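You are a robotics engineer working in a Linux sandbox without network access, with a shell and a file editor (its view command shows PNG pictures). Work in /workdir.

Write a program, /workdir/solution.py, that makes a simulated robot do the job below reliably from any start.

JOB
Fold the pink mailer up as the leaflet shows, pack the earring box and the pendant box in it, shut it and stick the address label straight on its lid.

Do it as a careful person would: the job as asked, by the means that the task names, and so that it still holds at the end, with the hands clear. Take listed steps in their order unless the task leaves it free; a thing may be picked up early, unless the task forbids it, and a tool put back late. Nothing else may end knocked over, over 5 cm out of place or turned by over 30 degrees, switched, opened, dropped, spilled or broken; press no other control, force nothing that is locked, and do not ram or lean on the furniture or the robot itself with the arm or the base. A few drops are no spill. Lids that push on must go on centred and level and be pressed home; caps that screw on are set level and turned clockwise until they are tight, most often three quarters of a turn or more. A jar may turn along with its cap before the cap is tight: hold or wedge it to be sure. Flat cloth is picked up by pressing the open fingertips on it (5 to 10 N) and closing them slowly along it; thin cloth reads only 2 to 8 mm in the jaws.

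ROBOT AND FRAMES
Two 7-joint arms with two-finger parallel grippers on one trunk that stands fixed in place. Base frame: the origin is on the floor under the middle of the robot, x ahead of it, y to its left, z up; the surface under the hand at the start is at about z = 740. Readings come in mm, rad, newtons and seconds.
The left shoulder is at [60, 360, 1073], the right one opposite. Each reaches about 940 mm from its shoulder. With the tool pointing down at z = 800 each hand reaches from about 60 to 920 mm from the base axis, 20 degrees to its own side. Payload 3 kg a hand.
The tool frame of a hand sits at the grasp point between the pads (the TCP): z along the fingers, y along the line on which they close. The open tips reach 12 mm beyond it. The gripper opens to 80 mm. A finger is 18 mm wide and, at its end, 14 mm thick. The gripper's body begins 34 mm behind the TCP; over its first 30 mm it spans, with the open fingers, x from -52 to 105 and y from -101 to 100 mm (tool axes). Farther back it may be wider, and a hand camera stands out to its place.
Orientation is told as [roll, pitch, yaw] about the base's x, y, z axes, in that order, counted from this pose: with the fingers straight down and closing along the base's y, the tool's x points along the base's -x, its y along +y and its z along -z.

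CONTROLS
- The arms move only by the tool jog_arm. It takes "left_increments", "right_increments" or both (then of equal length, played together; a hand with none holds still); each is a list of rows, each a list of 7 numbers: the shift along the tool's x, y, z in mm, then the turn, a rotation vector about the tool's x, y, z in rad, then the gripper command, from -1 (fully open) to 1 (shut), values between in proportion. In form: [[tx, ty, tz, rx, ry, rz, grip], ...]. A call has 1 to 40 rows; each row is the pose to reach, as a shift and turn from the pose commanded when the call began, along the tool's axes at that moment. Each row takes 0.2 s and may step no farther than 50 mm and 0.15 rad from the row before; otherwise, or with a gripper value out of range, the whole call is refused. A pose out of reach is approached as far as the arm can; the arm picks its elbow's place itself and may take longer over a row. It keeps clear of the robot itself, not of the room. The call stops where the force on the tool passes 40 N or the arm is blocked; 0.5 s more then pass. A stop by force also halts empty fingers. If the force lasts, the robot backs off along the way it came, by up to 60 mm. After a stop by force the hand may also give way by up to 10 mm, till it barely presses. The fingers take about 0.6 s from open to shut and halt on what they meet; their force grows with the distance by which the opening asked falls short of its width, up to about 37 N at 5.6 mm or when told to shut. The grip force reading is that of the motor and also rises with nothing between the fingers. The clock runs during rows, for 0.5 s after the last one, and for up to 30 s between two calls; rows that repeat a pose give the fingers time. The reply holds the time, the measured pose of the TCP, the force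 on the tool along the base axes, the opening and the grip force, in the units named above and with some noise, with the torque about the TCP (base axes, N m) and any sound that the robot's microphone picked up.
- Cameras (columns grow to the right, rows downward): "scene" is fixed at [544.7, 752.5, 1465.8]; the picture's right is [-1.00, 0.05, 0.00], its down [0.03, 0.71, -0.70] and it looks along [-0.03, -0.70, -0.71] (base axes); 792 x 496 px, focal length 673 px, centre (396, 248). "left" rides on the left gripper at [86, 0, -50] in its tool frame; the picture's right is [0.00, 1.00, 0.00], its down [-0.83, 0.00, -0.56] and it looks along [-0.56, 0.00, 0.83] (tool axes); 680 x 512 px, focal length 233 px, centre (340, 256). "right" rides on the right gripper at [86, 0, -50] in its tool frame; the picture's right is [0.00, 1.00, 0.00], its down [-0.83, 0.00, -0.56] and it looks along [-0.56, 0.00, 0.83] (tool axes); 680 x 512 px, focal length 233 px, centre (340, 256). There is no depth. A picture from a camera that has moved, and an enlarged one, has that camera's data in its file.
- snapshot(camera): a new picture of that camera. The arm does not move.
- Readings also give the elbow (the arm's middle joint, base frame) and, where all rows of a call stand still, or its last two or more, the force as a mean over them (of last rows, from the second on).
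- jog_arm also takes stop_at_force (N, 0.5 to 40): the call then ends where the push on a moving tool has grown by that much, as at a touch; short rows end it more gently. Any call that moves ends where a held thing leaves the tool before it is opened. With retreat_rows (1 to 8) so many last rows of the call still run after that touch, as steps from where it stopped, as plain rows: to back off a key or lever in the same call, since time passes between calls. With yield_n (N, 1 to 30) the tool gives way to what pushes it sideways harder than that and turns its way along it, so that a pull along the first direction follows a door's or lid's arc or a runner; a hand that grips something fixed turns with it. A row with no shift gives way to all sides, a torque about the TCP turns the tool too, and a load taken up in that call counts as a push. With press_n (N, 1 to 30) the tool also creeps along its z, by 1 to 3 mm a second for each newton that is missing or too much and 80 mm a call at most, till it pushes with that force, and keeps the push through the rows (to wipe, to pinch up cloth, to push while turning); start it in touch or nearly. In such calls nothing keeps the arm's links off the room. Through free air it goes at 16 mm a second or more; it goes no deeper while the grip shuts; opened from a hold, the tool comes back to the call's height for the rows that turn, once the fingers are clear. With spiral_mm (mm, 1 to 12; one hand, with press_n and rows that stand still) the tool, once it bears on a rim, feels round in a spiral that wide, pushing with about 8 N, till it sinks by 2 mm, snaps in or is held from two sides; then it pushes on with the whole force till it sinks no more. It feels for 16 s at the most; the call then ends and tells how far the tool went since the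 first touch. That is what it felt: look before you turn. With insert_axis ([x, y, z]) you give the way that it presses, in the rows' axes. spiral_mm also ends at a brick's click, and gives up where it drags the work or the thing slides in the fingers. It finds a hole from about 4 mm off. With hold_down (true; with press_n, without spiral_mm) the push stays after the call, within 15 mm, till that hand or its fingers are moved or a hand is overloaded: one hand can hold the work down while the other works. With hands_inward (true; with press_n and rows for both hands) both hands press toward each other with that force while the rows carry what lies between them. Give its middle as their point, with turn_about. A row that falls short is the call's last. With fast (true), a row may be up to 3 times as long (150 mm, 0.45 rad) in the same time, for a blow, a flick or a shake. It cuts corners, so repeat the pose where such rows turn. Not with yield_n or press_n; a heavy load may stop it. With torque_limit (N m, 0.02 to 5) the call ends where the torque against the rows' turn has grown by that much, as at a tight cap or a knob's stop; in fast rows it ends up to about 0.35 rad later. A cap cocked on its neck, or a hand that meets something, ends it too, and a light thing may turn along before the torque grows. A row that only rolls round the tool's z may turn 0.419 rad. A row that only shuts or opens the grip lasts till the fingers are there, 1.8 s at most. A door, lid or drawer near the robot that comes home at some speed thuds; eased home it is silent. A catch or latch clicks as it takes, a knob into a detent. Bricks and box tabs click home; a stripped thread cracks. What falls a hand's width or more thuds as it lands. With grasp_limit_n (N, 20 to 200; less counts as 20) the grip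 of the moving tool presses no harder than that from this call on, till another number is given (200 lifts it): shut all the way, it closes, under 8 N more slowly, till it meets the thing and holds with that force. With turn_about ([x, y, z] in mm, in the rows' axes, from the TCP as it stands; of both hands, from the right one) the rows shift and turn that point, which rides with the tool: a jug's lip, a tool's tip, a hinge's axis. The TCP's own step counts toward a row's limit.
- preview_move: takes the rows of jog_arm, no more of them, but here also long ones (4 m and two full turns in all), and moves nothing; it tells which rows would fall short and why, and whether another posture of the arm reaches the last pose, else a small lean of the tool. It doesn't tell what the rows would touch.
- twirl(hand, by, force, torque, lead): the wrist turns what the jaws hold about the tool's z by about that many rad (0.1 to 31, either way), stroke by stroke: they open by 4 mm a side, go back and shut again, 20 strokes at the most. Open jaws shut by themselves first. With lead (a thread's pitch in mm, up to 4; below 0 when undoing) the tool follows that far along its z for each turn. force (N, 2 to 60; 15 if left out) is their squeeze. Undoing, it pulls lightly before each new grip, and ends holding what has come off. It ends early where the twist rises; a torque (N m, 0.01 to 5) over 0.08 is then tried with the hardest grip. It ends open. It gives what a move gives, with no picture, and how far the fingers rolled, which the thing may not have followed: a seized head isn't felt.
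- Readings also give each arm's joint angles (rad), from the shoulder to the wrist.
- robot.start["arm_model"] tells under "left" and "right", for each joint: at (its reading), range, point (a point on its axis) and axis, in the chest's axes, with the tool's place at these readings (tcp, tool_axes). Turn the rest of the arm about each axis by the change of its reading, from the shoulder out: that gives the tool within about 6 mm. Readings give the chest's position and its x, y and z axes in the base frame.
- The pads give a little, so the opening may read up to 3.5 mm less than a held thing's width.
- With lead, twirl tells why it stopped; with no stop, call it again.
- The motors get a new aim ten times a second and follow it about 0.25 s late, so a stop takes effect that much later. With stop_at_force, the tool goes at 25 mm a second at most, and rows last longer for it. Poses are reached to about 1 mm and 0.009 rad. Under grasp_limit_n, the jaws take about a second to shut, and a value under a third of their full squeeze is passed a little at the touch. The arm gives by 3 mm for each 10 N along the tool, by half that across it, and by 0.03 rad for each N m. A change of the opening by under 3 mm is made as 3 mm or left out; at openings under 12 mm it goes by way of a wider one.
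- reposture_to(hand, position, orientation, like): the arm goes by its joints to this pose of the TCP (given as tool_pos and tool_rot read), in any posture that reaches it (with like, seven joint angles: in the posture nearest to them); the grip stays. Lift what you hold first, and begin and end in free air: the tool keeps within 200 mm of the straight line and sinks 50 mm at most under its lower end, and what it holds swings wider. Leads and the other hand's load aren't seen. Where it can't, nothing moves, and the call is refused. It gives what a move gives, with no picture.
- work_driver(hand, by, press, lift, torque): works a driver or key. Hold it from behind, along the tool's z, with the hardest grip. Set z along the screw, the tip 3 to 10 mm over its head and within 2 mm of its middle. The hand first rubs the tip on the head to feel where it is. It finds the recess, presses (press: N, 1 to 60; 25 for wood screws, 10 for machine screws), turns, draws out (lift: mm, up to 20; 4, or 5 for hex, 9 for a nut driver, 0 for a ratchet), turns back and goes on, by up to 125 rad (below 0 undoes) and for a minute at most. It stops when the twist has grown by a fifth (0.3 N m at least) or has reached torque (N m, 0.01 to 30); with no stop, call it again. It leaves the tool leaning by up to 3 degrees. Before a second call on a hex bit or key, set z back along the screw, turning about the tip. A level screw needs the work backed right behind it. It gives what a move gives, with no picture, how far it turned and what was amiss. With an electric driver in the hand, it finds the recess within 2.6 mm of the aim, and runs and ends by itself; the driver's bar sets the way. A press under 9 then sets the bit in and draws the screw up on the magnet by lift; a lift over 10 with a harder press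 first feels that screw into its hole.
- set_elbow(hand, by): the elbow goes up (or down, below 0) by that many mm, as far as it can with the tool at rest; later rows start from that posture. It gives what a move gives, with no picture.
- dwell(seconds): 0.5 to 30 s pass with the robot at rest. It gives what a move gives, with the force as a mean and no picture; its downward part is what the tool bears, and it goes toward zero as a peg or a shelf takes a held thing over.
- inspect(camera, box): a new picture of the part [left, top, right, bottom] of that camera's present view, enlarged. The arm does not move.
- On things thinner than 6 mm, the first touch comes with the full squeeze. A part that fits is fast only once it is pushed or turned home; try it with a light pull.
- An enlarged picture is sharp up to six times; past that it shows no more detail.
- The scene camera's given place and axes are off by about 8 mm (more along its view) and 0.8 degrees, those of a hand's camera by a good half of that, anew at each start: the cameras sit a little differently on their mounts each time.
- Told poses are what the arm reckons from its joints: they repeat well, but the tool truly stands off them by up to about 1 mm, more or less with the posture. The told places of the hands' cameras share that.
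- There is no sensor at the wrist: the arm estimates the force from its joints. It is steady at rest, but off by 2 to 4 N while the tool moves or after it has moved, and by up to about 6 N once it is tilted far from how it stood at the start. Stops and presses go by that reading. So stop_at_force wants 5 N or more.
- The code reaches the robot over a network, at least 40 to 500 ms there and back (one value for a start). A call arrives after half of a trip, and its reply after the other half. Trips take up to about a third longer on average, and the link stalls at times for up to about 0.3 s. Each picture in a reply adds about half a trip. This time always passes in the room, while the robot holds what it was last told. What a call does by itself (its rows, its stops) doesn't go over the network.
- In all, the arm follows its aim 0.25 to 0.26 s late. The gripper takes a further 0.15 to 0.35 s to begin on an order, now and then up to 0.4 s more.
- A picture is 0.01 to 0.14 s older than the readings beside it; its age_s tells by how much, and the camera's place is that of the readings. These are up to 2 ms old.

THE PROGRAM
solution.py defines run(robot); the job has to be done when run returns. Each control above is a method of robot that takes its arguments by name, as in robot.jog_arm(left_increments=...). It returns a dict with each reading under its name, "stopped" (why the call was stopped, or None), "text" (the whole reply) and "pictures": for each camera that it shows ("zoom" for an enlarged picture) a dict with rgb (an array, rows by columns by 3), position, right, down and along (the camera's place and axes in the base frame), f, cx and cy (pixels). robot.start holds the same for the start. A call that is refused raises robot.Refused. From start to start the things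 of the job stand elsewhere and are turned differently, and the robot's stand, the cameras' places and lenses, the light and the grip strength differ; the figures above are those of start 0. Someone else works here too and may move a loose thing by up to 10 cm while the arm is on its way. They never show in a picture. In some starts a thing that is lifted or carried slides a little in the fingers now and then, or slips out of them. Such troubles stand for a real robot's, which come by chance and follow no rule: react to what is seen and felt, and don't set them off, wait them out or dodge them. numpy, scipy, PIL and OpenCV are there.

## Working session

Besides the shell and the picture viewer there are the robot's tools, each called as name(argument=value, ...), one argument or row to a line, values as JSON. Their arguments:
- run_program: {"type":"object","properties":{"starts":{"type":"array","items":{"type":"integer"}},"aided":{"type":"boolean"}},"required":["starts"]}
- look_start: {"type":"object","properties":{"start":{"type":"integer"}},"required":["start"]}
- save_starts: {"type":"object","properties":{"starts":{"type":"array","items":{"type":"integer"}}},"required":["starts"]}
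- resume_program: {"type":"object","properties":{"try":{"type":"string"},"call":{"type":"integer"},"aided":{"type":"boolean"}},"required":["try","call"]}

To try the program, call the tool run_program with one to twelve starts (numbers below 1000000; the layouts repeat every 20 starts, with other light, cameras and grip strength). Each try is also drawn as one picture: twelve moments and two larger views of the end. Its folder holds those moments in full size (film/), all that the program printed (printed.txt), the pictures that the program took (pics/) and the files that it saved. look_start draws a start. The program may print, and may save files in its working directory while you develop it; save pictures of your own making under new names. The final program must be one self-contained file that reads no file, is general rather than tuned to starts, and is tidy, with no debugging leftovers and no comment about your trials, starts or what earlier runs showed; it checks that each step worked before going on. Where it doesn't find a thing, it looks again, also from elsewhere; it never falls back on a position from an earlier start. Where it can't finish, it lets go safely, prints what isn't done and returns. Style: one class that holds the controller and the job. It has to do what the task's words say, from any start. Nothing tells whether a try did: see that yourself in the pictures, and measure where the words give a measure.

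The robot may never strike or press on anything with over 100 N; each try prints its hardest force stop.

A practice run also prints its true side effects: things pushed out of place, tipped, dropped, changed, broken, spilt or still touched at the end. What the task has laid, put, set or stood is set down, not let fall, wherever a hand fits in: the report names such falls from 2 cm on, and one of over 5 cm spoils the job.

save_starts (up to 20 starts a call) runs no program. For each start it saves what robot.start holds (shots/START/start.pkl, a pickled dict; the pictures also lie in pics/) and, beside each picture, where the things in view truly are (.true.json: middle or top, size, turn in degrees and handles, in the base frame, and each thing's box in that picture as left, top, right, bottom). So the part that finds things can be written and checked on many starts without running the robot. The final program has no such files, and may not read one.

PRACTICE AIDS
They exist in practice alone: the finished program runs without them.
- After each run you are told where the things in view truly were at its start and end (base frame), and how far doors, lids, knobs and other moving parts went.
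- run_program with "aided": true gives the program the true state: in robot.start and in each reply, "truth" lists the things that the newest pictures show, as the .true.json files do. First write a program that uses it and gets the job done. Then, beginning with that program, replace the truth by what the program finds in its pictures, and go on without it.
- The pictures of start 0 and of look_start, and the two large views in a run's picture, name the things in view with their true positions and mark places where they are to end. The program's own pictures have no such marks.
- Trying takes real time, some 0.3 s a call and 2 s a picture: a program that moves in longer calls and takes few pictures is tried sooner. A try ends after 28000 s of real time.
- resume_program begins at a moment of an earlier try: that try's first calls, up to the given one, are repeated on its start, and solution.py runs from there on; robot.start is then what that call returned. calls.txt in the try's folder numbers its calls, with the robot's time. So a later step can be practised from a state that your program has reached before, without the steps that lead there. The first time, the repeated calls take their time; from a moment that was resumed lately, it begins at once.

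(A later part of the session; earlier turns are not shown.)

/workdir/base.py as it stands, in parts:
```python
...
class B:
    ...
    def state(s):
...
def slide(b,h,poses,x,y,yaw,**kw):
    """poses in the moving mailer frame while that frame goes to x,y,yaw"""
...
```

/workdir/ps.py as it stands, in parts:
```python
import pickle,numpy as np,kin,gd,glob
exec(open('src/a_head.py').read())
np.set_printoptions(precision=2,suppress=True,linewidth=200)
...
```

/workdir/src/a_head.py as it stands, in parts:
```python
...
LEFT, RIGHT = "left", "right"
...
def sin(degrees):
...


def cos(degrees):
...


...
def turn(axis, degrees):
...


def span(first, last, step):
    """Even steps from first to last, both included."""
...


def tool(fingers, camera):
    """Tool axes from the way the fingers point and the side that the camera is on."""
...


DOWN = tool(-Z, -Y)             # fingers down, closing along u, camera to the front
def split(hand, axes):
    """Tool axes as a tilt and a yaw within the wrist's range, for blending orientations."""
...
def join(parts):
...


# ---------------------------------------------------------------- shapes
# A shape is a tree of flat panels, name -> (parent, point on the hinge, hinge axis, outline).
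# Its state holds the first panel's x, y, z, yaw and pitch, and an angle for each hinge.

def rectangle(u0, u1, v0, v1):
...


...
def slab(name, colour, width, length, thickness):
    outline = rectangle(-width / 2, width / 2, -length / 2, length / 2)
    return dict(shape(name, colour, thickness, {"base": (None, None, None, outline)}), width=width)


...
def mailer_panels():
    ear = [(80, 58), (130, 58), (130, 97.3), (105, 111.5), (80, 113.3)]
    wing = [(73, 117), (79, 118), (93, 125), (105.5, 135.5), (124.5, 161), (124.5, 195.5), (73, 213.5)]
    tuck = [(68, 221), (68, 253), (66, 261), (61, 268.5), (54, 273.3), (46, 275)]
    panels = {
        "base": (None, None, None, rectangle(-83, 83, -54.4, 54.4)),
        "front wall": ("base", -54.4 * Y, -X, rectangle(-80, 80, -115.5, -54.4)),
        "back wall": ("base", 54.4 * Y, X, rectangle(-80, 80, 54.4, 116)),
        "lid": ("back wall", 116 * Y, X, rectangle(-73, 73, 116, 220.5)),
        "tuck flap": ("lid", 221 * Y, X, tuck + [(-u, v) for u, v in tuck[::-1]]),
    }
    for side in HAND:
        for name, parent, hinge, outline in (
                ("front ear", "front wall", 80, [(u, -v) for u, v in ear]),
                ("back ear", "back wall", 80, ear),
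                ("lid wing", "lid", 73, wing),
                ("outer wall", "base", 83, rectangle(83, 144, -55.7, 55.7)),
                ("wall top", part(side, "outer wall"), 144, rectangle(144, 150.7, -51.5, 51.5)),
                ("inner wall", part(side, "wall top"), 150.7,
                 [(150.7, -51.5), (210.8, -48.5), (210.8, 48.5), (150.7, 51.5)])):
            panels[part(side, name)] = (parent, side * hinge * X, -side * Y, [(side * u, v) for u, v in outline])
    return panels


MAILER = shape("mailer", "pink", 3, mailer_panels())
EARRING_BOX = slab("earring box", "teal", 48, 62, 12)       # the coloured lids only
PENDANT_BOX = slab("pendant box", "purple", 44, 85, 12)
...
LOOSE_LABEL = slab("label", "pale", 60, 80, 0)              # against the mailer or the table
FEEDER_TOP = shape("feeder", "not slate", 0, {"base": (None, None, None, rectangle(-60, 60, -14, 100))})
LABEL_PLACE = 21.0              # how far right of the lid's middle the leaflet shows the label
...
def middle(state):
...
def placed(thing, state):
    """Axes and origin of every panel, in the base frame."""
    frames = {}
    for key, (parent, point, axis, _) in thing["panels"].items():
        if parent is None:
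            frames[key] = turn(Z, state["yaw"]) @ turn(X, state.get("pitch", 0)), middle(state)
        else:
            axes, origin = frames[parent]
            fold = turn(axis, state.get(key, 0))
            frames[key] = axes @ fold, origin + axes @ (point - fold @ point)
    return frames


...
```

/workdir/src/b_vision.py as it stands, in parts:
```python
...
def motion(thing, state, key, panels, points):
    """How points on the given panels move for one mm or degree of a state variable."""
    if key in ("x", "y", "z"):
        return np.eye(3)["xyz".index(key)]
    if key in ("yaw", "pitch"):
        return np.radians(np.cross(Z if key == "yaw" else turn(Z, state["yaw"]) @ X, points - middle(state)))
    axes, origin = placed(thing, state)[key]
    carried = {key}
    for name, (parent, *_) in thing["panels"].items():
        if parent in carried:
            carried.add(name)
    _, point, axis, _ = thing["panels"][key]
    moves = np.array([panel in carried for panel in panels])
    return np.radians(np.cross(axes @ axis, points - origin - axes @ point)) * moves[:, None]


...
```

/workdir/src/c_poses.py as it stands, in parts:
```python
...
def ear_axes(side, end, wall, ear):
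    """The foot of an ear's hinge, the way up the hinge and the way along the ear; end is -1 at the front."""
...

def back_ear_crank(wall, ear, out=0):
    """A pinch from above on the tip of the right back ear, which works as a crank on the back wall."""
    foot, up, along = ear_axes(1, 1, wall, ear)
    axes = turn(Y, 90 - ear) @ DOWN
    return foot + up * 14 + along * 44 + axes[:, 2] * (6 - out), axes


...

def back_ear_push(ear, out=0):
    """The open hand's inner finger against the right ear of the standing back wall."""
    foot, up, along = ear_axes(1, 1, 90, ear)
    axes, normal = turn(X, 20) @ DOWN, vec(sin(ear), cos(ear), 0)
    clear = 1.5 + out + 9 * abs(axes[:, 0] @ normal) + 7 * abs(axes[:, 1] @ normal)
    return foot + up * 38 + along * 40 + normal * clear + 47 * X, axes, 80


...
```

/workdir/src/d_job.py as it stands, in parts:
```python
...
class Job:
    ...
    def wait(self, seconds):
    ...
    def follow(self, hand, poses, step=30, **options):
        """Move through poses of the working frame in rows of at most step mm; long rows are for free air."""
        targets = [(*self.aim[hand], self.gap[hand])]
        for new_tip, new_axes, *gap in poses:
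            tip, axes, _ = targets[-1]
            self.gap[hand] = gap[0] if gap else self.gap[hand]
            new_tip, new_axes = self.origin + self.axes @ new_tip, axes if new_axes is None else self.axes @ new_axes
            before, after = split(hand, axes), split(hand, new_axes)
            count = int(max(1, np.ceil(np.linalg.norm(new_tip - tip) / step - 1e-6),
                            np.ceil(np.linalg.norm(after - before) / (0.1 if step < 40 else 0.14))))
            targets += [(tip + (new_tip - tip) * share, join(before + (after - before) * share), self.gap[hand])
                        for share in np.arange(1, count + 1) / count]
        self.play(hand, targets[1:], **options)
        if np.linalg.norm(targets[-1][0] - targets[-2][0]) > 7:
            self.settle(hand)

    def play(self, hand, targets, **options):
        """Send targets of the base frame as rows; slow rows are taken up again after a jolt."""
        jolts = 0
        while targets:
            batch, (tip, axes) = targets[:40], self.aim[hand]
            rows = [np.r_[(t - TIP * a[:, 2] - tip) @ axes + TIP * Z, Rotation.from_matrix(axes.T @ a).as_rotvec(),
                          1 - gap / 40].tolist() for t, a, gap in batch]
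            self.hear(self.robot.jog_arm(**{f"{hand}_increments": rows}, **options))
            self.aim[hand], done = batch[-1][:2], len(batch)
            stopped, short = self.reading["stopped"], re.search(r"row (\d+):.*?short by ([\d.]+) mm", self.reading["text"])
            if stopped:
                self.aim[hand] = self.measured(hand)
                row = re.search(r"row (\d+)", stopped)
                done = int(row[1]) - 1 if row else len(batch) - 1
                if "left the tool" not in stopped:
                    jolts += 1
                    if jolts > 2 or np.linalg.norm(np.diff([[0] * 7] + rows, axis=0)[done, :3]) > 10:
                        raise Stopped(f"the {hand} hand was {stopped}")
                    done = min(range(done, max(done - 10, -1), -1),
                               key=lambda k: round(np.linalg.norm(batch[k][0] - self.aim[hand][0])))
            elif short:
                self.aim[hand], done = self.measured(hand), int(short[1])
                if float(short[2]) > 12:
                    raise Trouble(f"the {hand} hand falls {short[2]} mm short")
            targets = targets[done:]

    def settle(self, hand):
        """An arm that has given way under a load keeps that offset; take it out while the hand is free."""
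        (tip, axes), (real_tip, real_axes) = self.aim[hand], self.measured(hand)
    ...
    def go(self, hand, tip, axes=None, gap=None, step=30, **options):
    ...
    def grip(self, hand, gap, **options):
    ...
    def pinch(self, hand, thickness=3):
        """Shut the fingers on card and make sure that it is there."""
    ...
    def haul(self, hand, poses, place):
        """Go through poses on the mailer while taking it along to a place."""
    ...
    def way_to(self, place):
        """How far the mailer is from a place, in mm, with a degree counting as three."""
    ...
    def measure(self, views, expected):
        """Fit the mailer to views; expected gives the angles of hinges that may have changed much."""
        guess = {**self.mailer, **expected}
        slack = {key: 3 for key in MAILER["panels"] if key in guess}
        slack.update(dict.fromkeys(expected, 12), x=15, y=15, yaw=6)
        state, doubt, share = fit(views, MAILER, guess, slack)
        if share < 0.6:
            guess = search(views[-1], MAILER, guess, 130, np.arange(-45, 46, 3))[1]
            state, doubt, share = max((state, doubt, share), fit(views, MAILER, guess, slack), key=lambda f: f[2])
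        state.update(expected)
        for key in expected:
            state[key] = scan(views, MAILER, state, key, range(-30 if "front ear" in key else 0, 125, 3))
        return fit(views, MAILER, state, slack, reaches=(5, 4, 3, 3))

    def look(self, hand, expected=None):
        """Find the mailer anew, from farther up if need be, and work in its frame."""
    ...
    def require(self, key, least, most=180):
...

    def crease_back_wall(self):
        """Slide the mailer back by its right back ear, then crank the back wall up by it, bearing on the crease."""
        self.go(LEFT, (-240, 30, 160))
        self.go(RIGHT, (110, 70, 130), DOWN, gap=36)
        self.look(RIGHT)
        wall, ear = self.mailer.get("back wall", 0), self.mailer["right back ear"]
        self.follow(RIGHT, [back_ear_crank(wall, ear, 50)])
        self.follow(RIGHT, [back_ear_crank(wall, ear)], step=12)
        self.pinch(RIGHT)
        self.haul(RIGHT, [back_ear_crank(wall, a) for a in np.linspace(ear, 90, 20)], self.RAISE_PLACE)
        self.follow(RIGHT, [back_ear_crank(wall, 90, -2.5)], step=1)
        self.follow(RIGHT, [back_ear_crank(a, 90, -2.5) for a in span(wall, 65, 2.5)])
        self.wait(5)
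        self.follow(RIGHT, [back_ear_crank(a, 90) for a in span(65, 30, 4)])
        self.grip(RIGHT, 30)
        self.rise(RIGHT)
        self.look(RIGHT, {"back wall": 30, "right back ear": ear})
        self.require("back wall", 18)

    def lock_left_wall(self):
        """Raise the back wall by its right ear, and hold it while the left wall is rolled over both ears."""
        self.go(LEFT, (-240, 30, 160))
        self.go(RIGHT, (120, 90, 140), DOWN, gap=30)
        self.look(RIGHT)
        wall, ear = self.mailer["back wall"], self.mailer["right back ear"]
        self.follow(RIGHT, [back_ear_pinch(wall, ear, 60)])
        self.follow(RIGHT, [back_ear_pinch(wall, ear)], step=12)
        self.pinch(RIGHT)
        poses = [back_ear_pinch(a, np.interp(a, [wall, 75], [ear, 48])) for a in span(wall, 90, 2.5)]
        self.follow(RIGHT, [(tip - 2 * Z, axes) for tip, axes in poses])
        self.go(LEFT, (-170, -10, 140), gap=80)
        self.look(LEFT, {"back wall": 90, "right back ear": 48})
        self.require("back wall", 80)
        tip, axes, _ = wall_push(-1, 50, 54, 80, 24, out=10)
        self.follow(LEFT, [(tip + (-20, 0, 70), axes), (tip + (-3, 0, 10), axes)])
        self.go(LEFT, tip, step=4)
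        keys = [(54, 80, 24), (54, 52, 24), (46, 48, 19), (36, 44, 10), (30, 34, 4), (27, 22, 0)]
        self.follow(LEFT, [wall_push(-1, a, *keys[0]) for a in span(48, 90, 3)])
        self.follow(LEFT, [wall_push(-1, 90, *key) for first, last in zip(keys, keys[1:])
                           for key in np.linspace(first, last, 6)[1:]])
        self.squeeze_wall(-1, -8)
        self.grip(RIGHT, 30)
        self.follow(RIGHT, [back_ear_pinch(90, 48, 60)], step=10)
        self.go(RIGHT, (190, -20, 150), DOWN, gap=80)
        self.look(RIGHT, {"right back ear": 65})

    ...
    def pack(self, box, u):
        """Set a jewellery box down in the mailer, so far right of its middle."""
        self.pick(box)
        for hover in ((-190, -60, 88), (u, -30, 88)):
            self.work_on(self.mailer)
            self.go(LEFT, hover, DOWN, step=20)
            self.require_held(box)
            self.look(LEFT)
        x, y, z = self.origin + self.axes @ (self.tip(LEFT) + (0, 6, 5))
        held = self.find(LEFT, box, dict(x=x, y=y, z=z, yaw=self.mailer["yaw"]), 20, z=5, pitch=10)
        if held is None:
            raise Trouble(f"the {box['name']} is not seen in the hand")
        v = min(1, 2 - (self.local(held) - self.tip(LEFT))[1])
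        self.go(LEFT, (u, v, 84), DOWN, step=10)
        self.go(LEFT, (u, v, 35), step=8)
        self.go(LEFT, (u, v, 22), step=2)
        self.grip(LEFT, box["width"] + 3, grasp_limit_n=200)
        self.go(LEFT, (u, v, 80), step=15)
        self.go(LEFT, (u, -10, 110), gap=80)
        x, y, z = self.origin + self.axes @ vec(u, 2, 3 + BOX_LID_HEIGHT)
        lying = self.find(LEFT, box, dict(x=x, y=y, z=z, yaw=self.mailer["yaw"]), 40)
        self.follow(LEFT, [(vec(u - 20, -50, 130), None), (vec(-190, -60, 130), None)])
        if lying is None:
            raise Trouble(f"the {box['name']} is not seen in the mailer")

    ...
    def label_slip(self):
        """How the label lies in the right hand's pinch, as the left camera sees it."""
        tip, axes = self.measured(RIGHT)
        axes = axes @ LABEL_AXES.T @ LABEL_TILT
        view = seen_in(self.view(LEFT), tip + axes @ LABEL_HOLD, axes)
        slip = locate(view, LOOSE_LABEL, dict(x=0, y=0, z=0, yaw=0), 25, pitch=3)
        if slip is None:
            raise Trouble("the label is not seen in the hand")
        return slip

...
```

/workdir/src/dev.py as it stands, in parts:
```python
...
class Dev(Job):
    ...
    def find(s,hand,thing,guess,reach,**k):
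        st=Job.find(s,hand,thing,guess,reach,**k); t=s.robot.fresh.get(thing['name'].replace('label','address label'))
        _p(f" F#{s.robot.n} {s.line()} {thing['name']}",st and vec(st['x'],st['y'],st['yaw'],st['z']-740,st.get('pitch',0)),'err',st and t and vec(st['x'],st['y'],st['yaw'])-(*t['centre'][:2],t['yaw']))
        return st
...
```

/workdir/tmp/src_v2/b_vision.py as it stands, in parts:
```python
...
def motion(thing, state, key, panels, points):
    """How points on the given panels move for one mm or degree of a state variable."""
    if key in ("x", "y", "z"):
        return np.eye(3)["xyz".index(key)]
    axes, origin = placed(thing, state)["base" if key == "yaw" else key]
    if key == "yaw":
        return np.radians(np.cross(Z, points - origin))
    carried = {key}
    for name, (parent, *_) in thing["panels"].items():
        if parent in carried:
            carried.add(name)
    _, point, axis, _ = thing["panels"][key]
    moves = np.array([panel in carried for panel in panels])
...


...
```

resume_program(
  try="078_start2",
  call=180,
  aided=true,
)

```text
start 2: the program ran to its end; ended at 387 s after 20 calls; force stops 0; side effects: none; picture: runs/080_start2/film.png
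truly, at the start (base frame, mm): pink mailer middle [476.0, -40.0, 741.0], turned -73.0 degrees; earring box middle [490.0, 332.0, 760.0], turned -98.0 degrees; pink mailer inside top [480.0, -39.0, 743.0], turned -73.0 degrees; pendant box middle [599.0, 317.0, 760.0], turned -98.0 degrees; address label middle [546.0, -328.0, 815.0], turned -65.0 degrees; label feeder middle [585.0, -311.0, 777.0], turned -65.0 degrees; order board middle [549.0, 324.0, 745.0], turned -98.0 degrees; pink mailer right inner wall middle [530.0, -213.0, 741.0], turned to 0.0 degrees (shut 90.0, open 0.0); pink mailer right wall top middle [520.0, -181.0, 741.0], turned to 0.0 degrees (shut 90.0, open 0.0); pink mailer right back ear middle [586.0, -114.0, 741.0], turned to 0.0 degrees (shut 90.0, open 0.0); pink mailer right outer wall middle [510.0, -149.0, 741.0], turned to -0.0 degrees (shut 90.0, open 0.0); pink mailer left inner wall middle [422.0, 133.0, 741.0], turned to 0.0 degrees (shut 90.0, open 0.0); pink mailer right lid wing middle [664.0, -79.0, 741.0], turned to 0.0 degrees (shut 90.0, open 0.0); pink mailer left wall top middle [431.0, 101.0, 741.0], turned to 0.0 degrees (shut 90.0, open 0.0); pink mailer left back ear middle [524.0, 84.0, 741.0], turned to 0.0 degrees (shut 90.0, open 0.0); pink mailer right front ear middle [428.0, -164.0, 741.0], turned to -0.0 degrees (shut 90.0, open 0.0)
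truly, at the end (base frame, mm): pink mailer middle [487.0, 26.0, 742.0], turned -80.0 degrees; earring box middle [490.0, 332.0, 760.0], turned -98.0 degrees; pink mailer inside top [491.0, 27.0, 743.0], turned -80.0 degrees; pendant box middle [599.0, 317.0, 760.0], turned -98.0 degrees; pink mailer right back ear middle [583.0, -42.0, 765.0], turned to 81.6 degrees (shut 90.0, open 0.0); pink mailer right front ear middle [469.0, -60.0, 772.0], turned to 86.3 degrees (shut 90.0, open 0.0); pink mailer left inner wall middle [469.0, 128.0, 817.0], turned to 25.7 degrees (shut 90.0, open 0.0); pink mailer left wall top middle [466.0, 147.0, 791.0], turned to 54.2 degrees (shut 90.0, open 0.0); pink mailer right outer wall middle [507.0, -86.0, 742.0], turned to 0.0 degrees (shut 90.0, open 0.0); pink mailer back wall middle [571.0, 41.0, 742.0], turned to -0.1 degrees (shut 90.0, open 0.0); pink mailer right wall top middle [512.0, -120.0, 742.0], turned to -0.2 degrees (shut 90.0, open 0.0); pink mailer right lid wing middle [669.0, -38.0, 742.0], turned to 0.6 degrees (shut 90.0, open 0.0); pink mailer front wall middle [432.0, 16.0, 772.0], turned to 86.4 degrees (shut 90.0, open 0.0); pink mailer right inner wall middle [518.0, -152.0, 742.0], turned to 0.1 degrees (shut 90.0, open 0.0); pink mailer left outer wall middle [469.0, 128.0, 765.0], turned to 48.6 degrees (shut 90.0, open 0.0); pink mailer lid middle [652.0, 55.0, 742.0], turned to 0.2 degrees (shut 90.0, open 0.0)
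truly, parts that move: pink mailer right inner wall turns from 90 (shut) to 0 (open) degrees: 0 at the start, 0 to 0.1 on the way, 0.1 at the end; pink mailer right wall top turns from 90 (shut) to 0 (open) degrees: 0 at the start, -0.2 to 0 on the way, -0.2 at the end; pink mailer right back ear turns from 90 (shut) to 0 (open) degrees: 0 at the start, 0 to 90.7 on the way, 81.6 at the end; pink mailer right outer wall turns from 90 (shut) to 0 (open) degrees: -0 at the start, -0 to 0.1 on the way, 0 at the end; pink mailer left inner wall turns from 90 (shut) to 0 (open) degrees: 0 at the start, 0 to 25.7 on the way, 25.7 at the end; pink mailer right lid wing turns from 90 (shut) to 0 (open) degrees: 0 at the start, 0 to 0.6 on the way, 0.6 at the end; pink mailer left wall top turns from 90 (shut) to 0 (open) degrees: 0 at the start, 0 to 54.4 on the way, 54.2 at the end; pink mailer left back ear turns from 90 (shut) to 0 (open) degrees: 0 at the start, 0 to 87.5 on the way, 87.5 at the end
Could not crease the back wall: the back wall stands at 0 degrees
Not done: crease the back wall; raise the back wall and lock the left wall
```

```bash
cd /workdir; cat runs/080_start2/log.txt | sed 's/  */ /g'| cut -c1-200
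```

```text
=== 8 crease the back wall #180 t=354
 m#181 crease_back_wall:991 l[-240. 30. 160.] e[0. 0.3 0.1] a0.3 F[1 0 3] g69.8 oF[0 1 0] q4:0.31 
 m#182 crease_back_wall:992 r[110. 70. 130.] e[ 0.1 -0.5 0.3] a0.3 F[0 0 0] g36.4 oF[1 1 2] q4:0.72 
 L#184 crease_back_wall:993 r sh0.82 (432.8,-1.9,-83.8)±0.2 err[-0.2 0.1 0.2] tilt0 lwt=38±3/54 liw=51±3/26
 m#185 crease_back_wall:995 r[91.9 68.4 88.7] e[ 0.3 -0.2 0.9] a0.3 F[1 0 0] g36.4 oF[1 1 2] q4:0.70 
 m#186 crease_back_wall:996 r[85.1 68.4 39.2] e[-0.1 -0.4 0.3] a0.1 F[1 0 0] g36.4 oF[1 1 2] q4:0.74 
 m#187 pinch:701,crease_back_wall:997 r[85.1 68.4 39.2] e[ 0. -0.4 0.3] a0.2 F[1 0 0] g2.2 oF[1 1 2] q4:0.74 
 m#188 haul:736,crease_back_wall:998 r[ 52. 153.8 39.5] e[-0.1 -0.1 0.5] a0.2 F[1 0 0] g2.2 oF[2 1 2] q2:1.04 
 m#189 crease_back_wall:999 r[80. 68.4 37. ] e[0. 0. 2.9] a0.1 F[ 1 -1 4] g2.2 oF[2 1 2] q2:1.03 
 m#190 crease_back_wall:1000 r[80. 20.4 24.3] e[-0.9 7.7 15.3] a1.4 F[ 2 12 27] g2.2 oF[2 1 2] q4:0.97 
 m#192 crease_back_wall:1002 r[80. 44.5 40.6] e[-0.2 -0.1 0.6] a0.3 F[0 1 1] g2.2 oF[1 1 2] q4:1.04 
 m#193 crease_back_wall:1003 r[80. 44.5 40.6] e[-0.1 -0.1 0.7] a0.3 F[0 1 1] g30.4 oF[1 0 2] q4:1.04 
 m#194 crease_back_wall:1004 r[80. 44.5 48.6] e[-0.5 -0.2 0.4] a0.2 F[1 1 0] g30.4 oF[1 0 2] q4:1.04 
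 m#195 crease_back_wall:1004 r[ 80. 44.5 130. ] e[ 0.4 -0.4 0.1] a0.3 F[ 0 1 -1] g30.4 oF[1 0 2] q4:1.01 
 L#197 crease_back_wall:1005 r sh0.95 (487.4,26.0,-80.1)±0.2 err[ 0.4 -0. -0.1] tilt0 bw*=0±0/-0 lwt=36±2/54 liw=49±2/26 rbe*=82±0/82
PRINT Could not crease the back wall: the back wall stands at 0 degrees
PRINT Not done: crease the back wall; raise the back wall and lock the left wall
mounts {'left': array([-2.1, -2.1, 1.9, 0.1, -0.2, 0.4]), 'right': array([ 3.7, 0.7, 4.9, 0. , -0.1, 0. ])} t=387
```

```bash
cd /workdir; python3 - <<'E'
p='src/c_poses.py'; s=open(p).read()
a=s.index('def back_ear_crank'); b=s.index('def back_ear_push')
s=s[:a]+'''EAR_TIP, EAR_TOP = (9, 39, 50), (39, 35, 38)    # grips on a back ear: way up its hinge, way along it, slant


def back_ear_pinch(grip, wall, ear, out=0, bear=0):
    """The pinch that cranks the back wall up by its right ear, bearing down so that the crease cannot slide."""
    foot, up, along = ear_axes(1, 1, wall, ear)
    away = up * cos(grip[2]) + along * sin(grip[2])
    return foot + up * grip[0] + along * grip[1] + away * out - bear * Z, tool(-away, along)


'''+s[b:]
open(p,'w').write(s)
p='src/d_job.py'; s=open(p).read()
a=s.index('    def crease_back_wall(self):'); b=s.index('        self.go(LEFT, (-170, -10, 140), gap=80)')
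s=s[:a]+'''    def take_back_ear(self, grip):
        """Pinch the right back ear; returns the angles of the back wall and the ear."""
        self.go(LEFT, (-240, 30, 160))
        self.go(RIGHT, (130, 110, 135), DOWN, gap=30)
        self.look(RIGHT)
        wall, ear = self.mailer.get("back wall", 0), self.mailer["right back ear"]
        self.follow(RIGHT, [back_ear_pinch(grip, wall, ear, 60)])
        self.follow(RIGHT, [back_ear_pinch(grip, wall, ear)], step=12)
        self.pinch(RIGHT)
        return wall, ear

    def crease_back_wall(self):
        """Slide the mailer back to where there is room, and give the back wall's crease a first bend."""
        wall, ear = self.take_back_ear(EAR_TIP)
        self.haul(RIGHT, [back_ear_pinch(EAR_TIP, wall, ear)] * int(self.way_to(self.RAISE_PLACE) / 5 + 1), self.RAISE_PLACE)
        self.follow(RIGHT, [back_ear_pinch(EAR_TIP, a, ear, bear=min(2.5, (a - wall) / 4)) for a in span(wall, 56, 2)])
        self.wait(5)
        self.follow(RIGHT, [back_ear_pinch(EAR_TIP, a, ear) for a in span(56, 26, 4)])
        self.grip(RIGHT, 30)
        self.follow(RIGHT, [back_ear_pinch(EAR_TIP, 26, ear, 70)], step=15)
        self.go(RIGHT, (130, 110, 135), DOWN)
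        self.look(RIGHT, {"back wall": 26})
        self.require("back wall", 15)

    def lock_left_wall(self):
        """Raise the back wall by its right ear, and hold it while the left wall is rolled over both ears."""
        wall, ear = self.take_back_ear(EAR_TOP)
        self.follow(RIGHT, [back_ear_pinch(EAR_TOP, a, np.interp(a, [40, 75], [ear, 48]), bear=min(2, (a - wall) / 4))
                            for a in span(wall, 90, 2.5)])
'''+s[b:]
s=s.replace("[back_ear_pinch(90, 48, 60)]","[back_ear_pinch(EAR_TOP, 90, 48, 60)]")
open(p,'w').write(s)
E
./mk2 78_2 8 10
```

```text
resume 078_start2 call 180
```

resume_program(
  try="078_start2",
  call=180,
  aided=true,
)

```text
start 2: the program ran to its end; ended at 388 s after 19 calls; force stops 0; side effects: none; picture: runs/081_start2/film.png
truly, at the start (base frame, mm): pink mailer middle [476.0, -40.0, 741.0], turned -73.0 degrees; earring box middle [490.0, 332.0, 760.0], turned -98.0 degrees; pink mailer inside top [480.0, -39.0, 743.0], turned -73.0 degrees; pendant box middle [599.0, 317.0, 760.0], turned -98.0 degrees; address label middle [546.0, -328.0, 815.0], turned -65.0 degrees; label feeder middle [585.0, -311.0, 777.0], turned -65.0 degrees; order board middle [549.0, 324.0, 745.0], turned -98.0 degrees; pink mailer right inner wall middle [530.0, -213.0, 741.0], turned to 0.0 degrees (shut 90.0, open 0.0); pink mailer right wall top middle [520.0, -181.0, 741.0], turned to 0.0 degrees (shut 90.0, open 0.0); pink mailer right back ear middle [586.0, -114.0, 741.0], turned to 0.0 degrees (shut 90.0, open 0.0); pink mailer right outer wall middle [510.0, -149.0, 741.0], turned to -0.0 degrees (shut 90.0, open 0.0); pink mailer left inner wall middle [422.0, 133.0, 741.0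], turned to 0.0 degrees (shut 90.0, open 0.0); pink mailer right lid wing middle [664.0, -79.0, 741.0], turned to 0.0 degrees (shut 90.0, open 0.0); pink mailer left wall top middle [431.0, 101.0, 741.0], turned to 0.0 degrees (shut 90.0, open 0.0); pink mailer left back ear middle [524.0, 84.0, 741.0], turned to 0.0 degrees (shut 90.0, open 0.0); pink mailer right front ear middle [428.0, -164.0, 741.0], turned to -0.0 degrees (shut 90.0, open 0.0)
truly, at the end (base frame, mm): pink mailer middle [509.0, 29.0, 763.0], turned -79.0 degrees; earring box middle [490.0, 332.0, 760.0], turned -98.0 degrees; pink mailer inside top [513.0, 30.0, 763.0], turned -79.0 degrees; pendant box middle [599.0, 317.0, 760.0], turned -98.0 degrees; pink mailer right back ear middle [602.0, -38.0, 765.0], turned to 81.5 degrees (shut 90.0, open 0.0); pink mailer left wall top middle [504.0, 154.0, 807.0], turned to 54.0 degrees (shut 90.0, open 0.0); pink mailer left inner wall middle [518.0, 138.0, 832.0], turned to 25.6 degrees (shut 90.0, open 0.0); pink mailer right lid wing middle [687.0, -33.0, 742.0], turned to 0.6 degrees (shut 90.0, open 0.0); pink mailer right front ear middle [507.0, -54.0, 804.0], turned to 86.3 degrees (shut 90.0, open 0.0); pink mailer right wall top middle [537.0, -116.0, 763.0], turned to -0.1 degrees (shut 90.0, open 0.0); pink mailer right outer wall middle [530.0, -83.0, 763.0], turned to 0.3 degrees (shut 90.0, open 0.0); pink mailer right inner wall middle [543.0, -149.0, 764.0], turned to 0.1 degrees (shut 90.0, open 0.0); pink mailer left front ear middle [476.0, 106.0, 803.0], turned to 86.5 degrees (shut 90.0, open 0.0); pink mailer left outer wall middle [498.0, 133.0, 783.0], turned to 47.8 degrees (shut 90.0, open 0.0); pink mailer back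 wall middle [588.0, 44.0, 742.0], turned to 23.0 degrees (shut 90.0, open 0.0); pink mailer lid middle [669.0, 60.0, 742.0], turned to 0.0 degrees (shut 90.0, open 0.0)
truly, parts that move: pink mailer right inner wall turns from 90 (shut) to 0 (open) degrees: 0 at the start, 0 to 0.1 on the way, 0.1 at the end; pink mailer right wall top turns from 90 (shut) to 0 (open) degrees: 0 at the start, -0.1 to 0 on the way, -0.1 at the end; pink mailer right back ear turns from 90 (shut) to 0 (open) degrees: 0 at the start, 0 to 81.9 on the way, 81.5 at the end; pink mailer right outer wall turns from 90 (shut) to 0 (open) degrees: -0 at the start, -0 to 0.3 on the way, 0.3 at the end; pink mailer left inner wall turns from 90 (shut) to 0 (open) degrees: 0 at the start, 0 to 25.7 on the way, 25.6 at the end; pink mailer right lid wing turns from 90 (shut) to 0 (open) degrees: 0 at the start, 0 to 0.6 on the way, 0.6 at the end; pink mailer left wall top turns from 90 (shut) to 0 (open) degrees: 0 at the start, 0 to 54.4 on the way, 54 at the end; pink mailer left back ear turns from 90 (shut) to 0 (open) degrees: 0 at the start, 0 to 87.5 on the way, 87.5 at the end
Could not crease the back wall: the back wall stands at 0 degrees
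Not done: crease the back wall; raise the back wall and lock the left wall
```

```bash
cd /workdir; cat runs/081_start2/log.txt | sed 's/  */ /g'| cut -c1-200
```

```text
=== 8 crease the back wall #180 t=354
 m#181 take_back_ear:988,crease_back_wall:999 l[-240. 30. 160.] e[0.3 0.1 0.7] a0.3 F[2 0 3] g69.8 oF[ 0 1 -1] q4:0.31 
 m#182 take_back_ear:989,crease_back_wall:999 r[130. 110. 135.] e[0.4 0. 0.1] a0.2 F[0 0 0] g30.4 oF[1 0 2] q4:0.83 
 L#184 take_back_ear:990,crease_back_wall:999 r sh0.96 (432.7,-1.9,-83.7)±0.2 err[-0.3 0.1 0.3] tilt0 lwt=38±3/54 liw=51±3/26
 m#185 take_back_ear:992,crease_back_wall:999 r[ 92.4 102. 85.6] e[ 0.3 -0.1 0.7] a0.1 F[1 0 0] g30.4 oF[1 0 2] q2:0.87 
 m#186 take_back_ear:993,crease_back_wall:999 r[85.7 63.4 40.1] e[-0.2 -0.2 0.3] a0.1 F[-1 0 0] g30.4 oF[1 0 2] q2:0.87 
 m#187 pinch:698,take_back_ear:994,crease_back_wall:999 r[85.7 63.4 40.1] e[-0.1 -0.1 0.3] a0.1 F[-1 0 0] g2.8 oF[1 1 2] q2:0.87 
 m#188 haul:733,crease_back_wall:1000 r[ 58.1 149.2 40.1] e[-0.2 -0.1 0.1] a0.2 F[-1 -1 0] g2.8 oF[1 0 1] q2:0.61 
 m#189 crease_back_wall:1001 r[85.7 27.4 28. ] e[0.2 1. 5.4] a0.5 F[1 3 9] g2.8 oF[1 0 2] q6:0.63 
 m#191 crease_back_wall:1003 r[85.7 45.6 40.1] e[-0.1 -0.3 0.3] a0.3 F[0 2 2] g2.8 oF[2 0 1] q2:0.95 
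 m#192 crease_back_wall:1004 r[85.7 45.6 40.1] e[-0.2 -0.4 0.3] a0.2 F[0 1 1] g29.8 oF[2 0 1] q2:0.95 
 m#193 crease_back_wall:1005 r[ 93.5 62.8 107.5] e[ 0.4 -0.5 0.1] a0.2 F[-1 0 0] g29.8 oF[2 0 1] q2:1.05 
 m#194 crease_back_wall:1006 r[130. 110. 135.] e[-0.8 0.4 0.5] a0.2 F[-1 2 0] g29.8 oF[2 0 1] q2:1.14 
 L#196 crease_back_wall:1007 r sh0.83 (504.9,27.2,-78.7)±0.3 err[-4.1 -1.8 0.3] tilt23 bw*=0±0/23 lwt=38±3/54 liw=51±3/26
PRINT Could not crease the back wall: the back wall stands at 0 degrees
PRINT Not done: crease the back wall; raise the back wall and lock the left wall
mounts {'left': array([-2.1, -2.1, 1.9, 0.1, -0.2, 0.4]), 'right': array([ 3.7, 0.7, 4.9, 0. , -0.1, 0. ])} t=387
```

```bash
cd /workdir; python3 - <<'E'
p='src/c_poses.py'; s=open(p).read()
a=s.index('def back_ear_pinch'); b=s.index('def back_ear_push')
s=s[:a]+'''def back_ear_pinch(grip, wall, ear, out=0):
    """The pinch that cranks the back wall up by its right ear; above the crease it bears down to anchor that."""
    height, reach, slant = grip
    foot, up, along = ear_axes(1, 1, wall, ear)
    away = up * cos(slant) + along * sin(slant)
    bear = np.clip((wall + np.degrees(np.arctan2(reach + 5, height + 5)) - 70) / 4, 0, 2)
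    return foot + up * height + along * reach + away * out - bear * Z, tool(-away, along)


'''+s[b:]
open(p,'w').write(s)
p='src/a_head.py'; s=open(p).read()
s=s.replace('''        if parent is None:
            frames[key] = turn(Z, state["yaw"]) @ turn(X, state.get("pitch", 0)), middle(state)
        else:
            axes, origin = frames[parent]
            fold = turn(axis, state.get(key, 0))
            frames[key] = axes @ fold, origin + axes @ (point - fold @ point)
''','''        axes, origin = frames[parent] if parent else (turn(Z, state["yaw"]), middle(state))
        fold = turn(axis, state.get(key, 0))
        frames[key] = axes @ fold, origin + axes @ (point - fold @ point)
''')
s=s.replace('''{"base": (None, None, None, outline)}''','''{"base": (None, 0 * Y, X, outline)}''')
s=s.replace('''"base": (None, None, None, rectangle(-83, 83, -54.4, 54.4)),''','''"base": (None, 54.4 * Y, X, rectangle(-83, 83, -54.4, 54.4)),''')
s=s.replace('''{"base": (None, None, None, rectangle(-60, 60, -14, 100))}''','''{"base": (None, 0 * Y, X, rectangle(-60, 60, -14, 100))}''')
s=s.replace("# Its state holds the first panel's x, y, z, yaw and pitch, and an angle for each hinge.","# Its state holds x, y, z and yaw, and an angle for each panel; that of the base is the whole thing's pitch.")
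open(p,'w').write(s)
p='src/b_vision.py'; s=open(p).read()
s=s.replace('''    if key in ("yaw", "pitch"):
        return np.radians(np.cross(Z if key == "yaw" else turn(Z, state["yaw"]) @ X, points - middle(state)))
''','''    if key == "yaw":
        return np.radians(np.cross(Z, points - middle(state)))
''')
open(p,'w').write(s)
p='src/d_job.py'; s=open(p).read()
s=s.replace("z=5, pitch=10)","z=5, base=10)").replace("25, pitch=3)","25, base=3)")
s=s.replace('''range(-30 if "front ear" in key else 0, 125, 3))''','''range(*HINGE_RANGES.get(key, (0, 125)), 3))''')
a=s.index('    def take_back_ear(self, grip):'); b=s.index('        self.go(LEFT, (-170, -10, 140), gap=80)')
s=s[:a]+'''    def take_back_ear(self, grip):
        """Pinch the right back ear; returns the back wall's angle to the table and the ear's to the wall."""
        self.go(LEFT, (-240, 30, 160))
        self.go(RIGHT, (130, 110, 135), DOWN, gap=30)
        self.look(RIGHT)
        wall = max(0, self.mailer.get("back wall", 0) + self.mailer.get("base", 0))
        ear = self.mailer["right back ear"]
        self.follow(RIGHT, [back_ear_pinch(grip, wall, ear, 60)])
        self.follow(RIGHT, [back_ear_pinch(grip, wall, ear)], step=12)
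        self.pinch(RIGHT)
        return wall, ear

    def crease_back_wall(self):
        """Slide the mailer back and give the back wall's crease a first bend; the lid's weight then tips the base up."""
        wall, ear = self.take_back_ear(EAR_TIP)
        self.haul(RIGHT, [back_ear_pinch(EAR_TIP, wall, ear)] * int(self.way_to(self.RAISE_PLACE) / 5 + 1), self.RAISE_PLACE)
        self.follow(RIGHT, [back_ear_pinch(EAR_TIP, a, ear) for a in span(wall, 60, 2)])
        self.wait(5)
        self.follow(RIGHT, [back_ear_pinch(EAR_TIP, a, ear) for a in span(60, 2, 4)])
        self.grip(RIGHT, 30)
        self.follow(RIGHT, [back_ear_pinch(EAR_TIP, 2, ear, 70)], step=15)
        self.go(RIGHT, (130, 70, 150), DOWN)
        self.look(RIGHT, {"base": -25, "back wall": 25})
        self.require("back wall", 15)

    def lock_left_wall(self):
        """Raise the back wall by its right ear, and hold it while the left wall is rolled over both ears."""
        wall, ear = self.take_back_ear(EAR_TOP)
        self.follow(RIGHT, [back_ear_pinch(EAR_TOP, a, np.interp(a, [40, 75], [ear, 48])) for a in span(wall, 90, 2.5)])
        self.mailer.pop("base", None)
'''+s[b:]
open(p,'w').write(s)
p='src/a_head.py'; s=open(p).read()
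s=s.replace('''EARRING_BOX =''','''HINGE_RANGES = {"base": (-45, 1), "left front ear": (-30, 125), "right front ear": (-30, 125)}
EARRING_BOX =''',1)
open(p,'w').write(s)
p='src/dev.py'; s=open(p).read()
s=s.replace("st.get('pitch',0)","st.get('base',0)")
open(p,'w').write(s)
E
grep -n "hinges = " src/a_head.py; ./mk2 78_2 8 10
```

```text
97:        hinges = [(point, axis) for other, (parent, point, axis, _) in panels.items() if parent and key in (other, parent)]
resume 078_start2 call 180
```

resume_program(
  try="078_start2",
  call=180,
  aided=true,
)

```text
start 2: the program ran to its end; ended at 398 s after 25 calls; force stops 0; side effects: none; picture: runs/082_start2/film.png
truly, at the start (base frame, mm): pink mailer middle [476.0, -40.0, 741.0], turned -73.0 degrees; earring box middle [490.0, 332.0, 760.0], turned -98.0 degrees; pink mailer inside top [480.0, -39.0, 743.0], turned -73.0 degrees; pendant box middle [599.0, 317.0, 760.0], turned -98.0 degrees; address label middle [546.0, -328.0, 815.0], turned -65.0 degrees; label feeder middle [585.0, -311.0, 777.0], turned -65.0 degrees; order board middle [549.0, 324.0, 745.0], turned -98.0 degrees; pink mailer right inner wall middle [530.0, -213.0, 741.0], turned to 0.0 degrees (shut 90.0, open 0.0); pink mailer right wall top middle [520.0, -181.0, 741.0], turned to 0.0 degrees (shut 90.0, open 0.0); pink mailer right back ear middle [586.0, -114.0, 741.0], turned to 0.0 degrees (shut 90.0, open 0.0); pink mailer right outer wall middle [510.0, -149.0, 741.0], turned to -0.0 degrees (shut 90.0, open 0.0); pink mailer left inner wall middle [422.0, 133.0, 741.0], turned to 0.0 degrees (shut 90.0, open 0.0); pink mailer right lid wing middle [664.0, -79.0, 741.0], turned to 0.0 degrees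 (shut 90.0, open 0.0); pink mailer left wall top middle [431.0, 101.0, 741.0], turned to 0.0 degrees (shut 90.0, open 0.0); pink mailer left back ear middle [524.0, 84.0, 741.0], turned to 0.0 degrees (shut 90.0, open 0.0); pink mailer right front ear middle [428.0, -164.0, 741.0], turned to -0.0 degrees (shut 90.0, open 0.0)
truly, at the end (base frame, mm): pink mailer middle [510.0, 28.0, 763.0], turned -79.0 degrees; earring box middle [490.0, 332.0, 760.0], turned -98.0 degrees; pink mailer inside top [515.0, 29.0, 763.0], turned -79.0 degrees; pendant box middle [599.0, 317.0, 760.0], turned -98.0 degrees; pink mailer right back ear middle [603.0, -39.0, 765.0], turned to 81.4 degrees (shut 90.0, open 0.0); pink mailer right lid wing middle [689.0, -34.0, 742.0], turned to 0.6 degrees (shut 90.0, open 0.0); pink mailer lid middle [671.0, 59.0, 742.0], turned to -0.0 degrees (shut 90.0, open 0.0); pink mailer back wall middle [589.0, 43.0, 742.0], turned to 23.6 degrees (shut 90.0, open 0.0); pink mailer right outer wall middle [532.0, -84.0, 764.0], turned to 0.7 degrees (shut 90.0, open 0.0); pink mailer left wall top middle [506.0, 153.0, 808.0], turned to 54.1 degrees (shut 90.0, open 0.0); pink mailer right front ear middle [509.0, -55.0, 804.0], turned to 86.3 degrees (shut 90.0, open 0.0); pink mailer left inner wall middle [521.0, 137.0, 832.0], turned to 25.6 degrees (shut 90.0, open 0.0); pink mailer right wall top middle [539.0, -117.0, 764.0], turned to -0.1 degrees (shut 90.0, open 0.0); pink mailer right inner wall middle [545.0, -149.0, 765.0], turned to 0.1 degrees (shut 90.0, open 0.0); pink mailer tuck flap middle [748.0, 74.0, 742.0], turned to 0.0 degrees (shut 90.0, open 0.0); order board middle [549.0, 324.0, 745.0], turned -98.0 degrees
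truly, parts that move: pink mailer right inner wall turns from 90 (shut) to 0 (open) degrees: 0 at the start, 0 to 0.1 on the way, 0.1 at the end; pink mailer right wall top turns from 90 (shut) to 0 (open) degrees: 0 at the start, -0.1 to 0 on the way, -0.1 at the end; pink mailer right back ear turns from 90 (shut) to 0 (open) degrees: 0 at the start, 0 to 81.9 on the way, 81.4 at the end; pink mailer right outer wall turns from 90 (shut) to 0 (open) degrees: -0 at the start, -0 to 0.8 on the way, 0.7 at the end; pink mailer left inner wall turns from 90 (shut) to 0 (open) degrees: 0 at the start, 0 to 25.7 on the way, 25.6 at the end; pink mailer right lid wing turns from 90 (shut) to 0 (open) degrees: 0 at the start, 0 to 0.6 on the way, 0.6 at the end; pink mailer left wall top turns from 90 (shut) to 0 (open) degrees: 0 at the start, 0 to 54.4 on the way, 54.1 at the end; pink mailer left back ear turns from 90 (shut) to 0 (open) degrees: 0 at the start, 0 to 87.5 on the way, 87.5 at the end
Could not raise the back wall and lock the left wall: row 1 steps farther than a row can; nothing moved
Not done: raise the back wall and lock the left wall
```

```bash
cd /workdir; cat runs/082_start2/log.txt | sed 's/  */ /g'| tail -n +8 | cut -c1-200
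```

```text
 m#188 haul:733,crease_back_wall:1001 r[ 58.3 149.1 39.5] e[-0. -0.1 0.1] a0.2 F[-2 -1 1] g2.8 oF[0 1 2] q2:0.61 
 m#189 crease_back_wall:1002 r[85.8 25.5 26.6] e[0. 0.5 5.6] a0.6 F[2 2 9] g2.8 oF[1 2 2] q6:0.50 
 m#191 crease_back_wall:1004 r[85.8 62. 39.3] e[0.6 0.9 1.5] a0.4 F[ 0 -1 3] g2.8 oF[1 1 3] q2:0.64 
 m#192 crease_back_wall:1005 r[85.8 62. 39.3] e[0.7 0.9 1.4] a0.5 F[-1 -1 0] g29.8 oF[1 1 3] q2:0.64 
 m#193 crease_back_wall:1006 r[ 93.7 105.2 93.8] e[ 0.3 -0.5 0.6] a0.1 F[ 0 -1 -1] g29.8 oF[1 0 2] q2:0.56 
 m#194 crease_back_wall:1007 r[130. 70. 150.] e[ 0.1 -0.6 0.8] a0.1 F[-1 0 0] g29.8 oF[0 0 0] q4:1.05 
 L#196 crease_back_wall:1008 r sh0.88 (506.1,26.9,-79.0)±0.2 err[-3.9 -1.1 -0. ] tilt24 b*=-24±0/? bw*=24±0/24 lwt=36±2/54 liw=47±2/26 rfe=89±1/86
=== 9 raise the back wall and lock the left wall #196 t=390
 m#197 take_back_ear:988,lock_left_wall:1013 l[-240. 30. 160.] e[ 0.4 -0.3 0.1] a0.2 F[1 1 1] g69.8 oF[-1 2 0] q4:0.45 
 m#198 take_back_ear:989,lock_left_wall:1013 r[130. 110. 135.] e[-0.3 -0.4 -0.1] a0.2 F[-1 0 0] g29.8 oF[1 1 2] q2:1.14 
 L#200 take_back_ear:990,lock_left_wall:1013 r sh0.93 (506.6,26.8,-79.0)±0.2 err[-3.4 -1.2 0. ] tilt24 lwt=36±3/54 liw=47±3/26
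 m#201 take_back_ear:993,lock_left_wall:1013 r[102.3 129.4 92.2] e[0. 0. 0.] a0.0 F[-1 -1 -1] g29.8 oF[0 0 1] q4:0.36 right hand out of reach, approached as far as the arm can: row 8 (row 8: the arm i
PRINT Could not raise the back wall and lock the left wall: row 1 steps farther than a row can; nothing moved
PRINT Not done: raise the back wall and lock the left wall
mounts {'left': array([-2.1, -2.1, 1.9, 0.1, -0.2, 0.4]), 'right': array([ 3.7, 0.7, 4.9, 0. , -0.1, 0. ])} t=397
```

```bash
cd /workdir; python3 - <<'E'
p='src/a_head.py'; s=open(p).read()
s=s.replace('''# ---------------------------------------------------------------- shapes''','''def between(hand, start, end, step):
    """Poses from one to another in rows of at most step mm; long rows turn faster, too."""
    before, after, way = split(hand, start[1]), split(hand, end[1]), end[0] - start[0]
    count = int(np.ceil(max(1, np.linalg.norm(way) / step - 1e-6, np.linalg.norm(after - before) / (0.1 if step < 40 else 0.14))))
    return [(start[0] + way * share, join(before + (after - before) * share), end[2])
            for share in np.arange(1, count + 1) / count]


# ---------------------------------------------------------------- shapes''')
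open(p,'w').write(s)
p='src/d_job.py'; s=open(p).read()
a=s.index('        for new_tip, new_axes, *gap in poses:'); b=s.index('        self.play(hand, targets[1:], **options)')
s=s[:a]+'''        for tip, axes, *gap in poses:
            self.gap[hand] = gap[0] if gap else self.gap[hand]
            axes = targets[-1][1] if axes is None else self.axes @ axes
            targets += between(hand, targets[-1], (self.origin + self.axes @ tip, axes, self.gap[hand]), step)
'''+s[b:]
s=s.replace('''            targets = targets[done:]
''','''            targets = targets[done:]
            if targets:
                targets[:1] = between(hand, self.aim[hand], targets[0], 45)
''')
s=s.replace('''        self.haul(RIGHT, [back_ear_pinch(EAR_TIP, wall, ear)] * int(self.way_to(self.RAISE_PLACE) / 5 + 1), self.RAISE_PLACE)
''','')
s=s.replace('"""Slide the mailer back and give the back wall\'s crease','"""Give the back wall\'s crease')
s=s.replace('''        self.follow(RIGHT, [back_ear_pinch(EAR_TOP, a, np.interp(a, [40, 75], [ear, 48])) for a in span(wall, 90, 2.5)])
''','''        self.haul(RIGHT, [back_ear_pinch(EAR_TOP, a, ear) for a in np.linspace(wall, 24, 20)], self.RAISE_PLACE)
        self.follow(RIGHT, [back_ear_pinch(EAR_TOP, a, np.interp(a, [40, 75], [ear, 48])) for a in span(26, 90, 2.5)])
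''')
open(p,'w').write(s)
E
./mk2 78_2 8 10
```

```text
resume 078_start2 call 180
```

resume_program(
  try="078_start2",
  call=180,
  aided=true,
)

```text
start 2: the program ran to its end; ended at 447 s after 48 calls; force stops 0; side effects: none; picture: runs/083_start2/film.png
truly, at the start (base frame, mm): pink mailer middle [476.0, -40.0, 741.0], turned -73.0 degrees; earring box middle [490.0, 332.0, 760.0], turned -98.0 degrees; pink mailer inside top [480.0, -39.0, 743.0], turned -73.0 degrees; pendant box middle [599.0, 317.0, 760.0], turned -98.0 degrees; address label middle [546.0, -328.0, 815.0], turned -65.0 degrees; label feeder middle [585.0, -311.0, 777.0], turned -65.0 degrees; order board middle [549.0, 324.0, 745.0], turned -98.0 degrees; pink mailer right inner wall middle [530.0, -213.0, 741.0], turned to 0.0 degrees (shut 90.0, open 0.0); pink mailer right wall top middle [520.0, -181.0, 741.0], turned to 0.0 degrees (shut 90.0, open 0.0); pink mailer right back ear middle [586.0, -114.0, 741.0], turned to 0.0 degrees (shut 90.0, open 0.0); pink mailer right outer wall middle [510.0, -149.0, 741.0], turned to -0.0 degrees (shut 90.0, open 0.0); pink mailer left inner wall middle [422.0, 133.0, 741.0], turned to 0.0 degrees (shut 90.0, open 0.0); pink mailer right lid wing middle [664.0, -79.0, 741.0], turned to 0.0 degrees (shut 90.0, open 0.0); pink mailer left wall top middle [431.0, 101.0, 741.0], turned to 0.0 degrees (shut 90.0, open 0.0); pink mailer left back ear middle [524.0, 84.0, 741.0], turned to 0.0 degrees (shut 90.0, open 0.0); pink mailer right front ear middle [428.0, -164.0, 741.0], turned to -0.0 degrees (shut 90.0, open 0.0)
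truly, at the end (base frame, mm): pink mailer middle [509.0, 29.0, 741.0], turned -80.0 degrees; earring box middle [490.0, 332.0, 760.0], turned -98.0 degrees; pink mailer inside top [513.0, 30.0, 743.0], turned -80.0 degrees; pendant box middle [599.0, 317.0, 760.0], turned -98.0 degrees; address label middle [546.0, -328.0, 815.0], turned -65.0 degrees; pink mailer left lid wing middle [550.0, 132.0, 855.0], turned to 0.1 degrees (shut 90.0, open 0.0); pink mailer left wall top middle [495.0, 108.0, 803.0], turned to 89.7 degrees (shut 90.0, open 0.0); pink mailer tuck flap middle [569.0, 40.0, 934.0], turned to 0.0 degrees (shut 90.0, open 0.0); pink mailer lid middle [566.0, 39.0, 855.0], turned to -0.2 degrees (shut 90.0, open 0.0); pink mailer left inner wall middle [496.0, 105.0, 773.0], turned to 89.6 degrees (shut 90.0, open 0.0); pink mailer left outer wall middle [495.0, 112.0, 772.0], turned to 89.5 degrees (shut 90.0, open 0.0); pink mailer left front ear middle [464.0, 103.0, 771.0], turned to 89.5 degrees (shut 90.0, open 0.0); pink mailer right lid wing middle [582.0, -54.0, 855.0], turned to 0.6 degrees (shut 90.0, open 0.0); pink mailer left back ear middle [526.0, 114.0, 771.0], turned to 89.5 degrees (shut 90.0, open 0.0); pink mailer front wall middle [455.0, 20.0, 772.0], turned to 88.0 degrees (shut 90.0, open 0.0); pink mailer right inner wall middle [540.0, -149.0, 742.0], turned to 0.1 degrees (shut 90.0, open 0.0)
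truly, parts that move: pink mailer right inner wall turns from 90 (shut) to 0 (open) degrees: 0 at the start, 0 to 0.1 on the way, 0.1 at the end; pink mailer right wall top turns from 90 (shut) to 0 (open) degrees: 0 at the start, -0.1 to 0 on the way, -0.1 at the end; pink mailer right back ear turns from 90 (shut) to 0 (open) degrees: 0 at the start, 0 to 82.2 on the way, 65.4 at the end; pink mailer right outer wall turns from 90 (shut) to 0 (open) degrees: -0 at the start, -0 to 0.9 on the way, 0.5 at the end; pink mailer left inner wall turns from 90 (shut) to 0 (open) degrees: 0 at the start, 0 to 99.9 on the way, 89.6 at the end; pink mailer right lid wing turns from 90 (shut) to 0 (open) degrees: 0 at the start, 0 to 0.6 on the way, 0.6 at the end; pink mailer left wall top turns from 90 (shut) to 0 (open) degrees: 0 at the start, 0 to 94.6 on the way, 89.7 at the end; pink mailer left back ear turns from 90 (shut) to 0 (open) degrees: 0 at the start, 0 to 90 on the way, 89.5 at the end
The mailer is folded, packed, shut and labelled.
```

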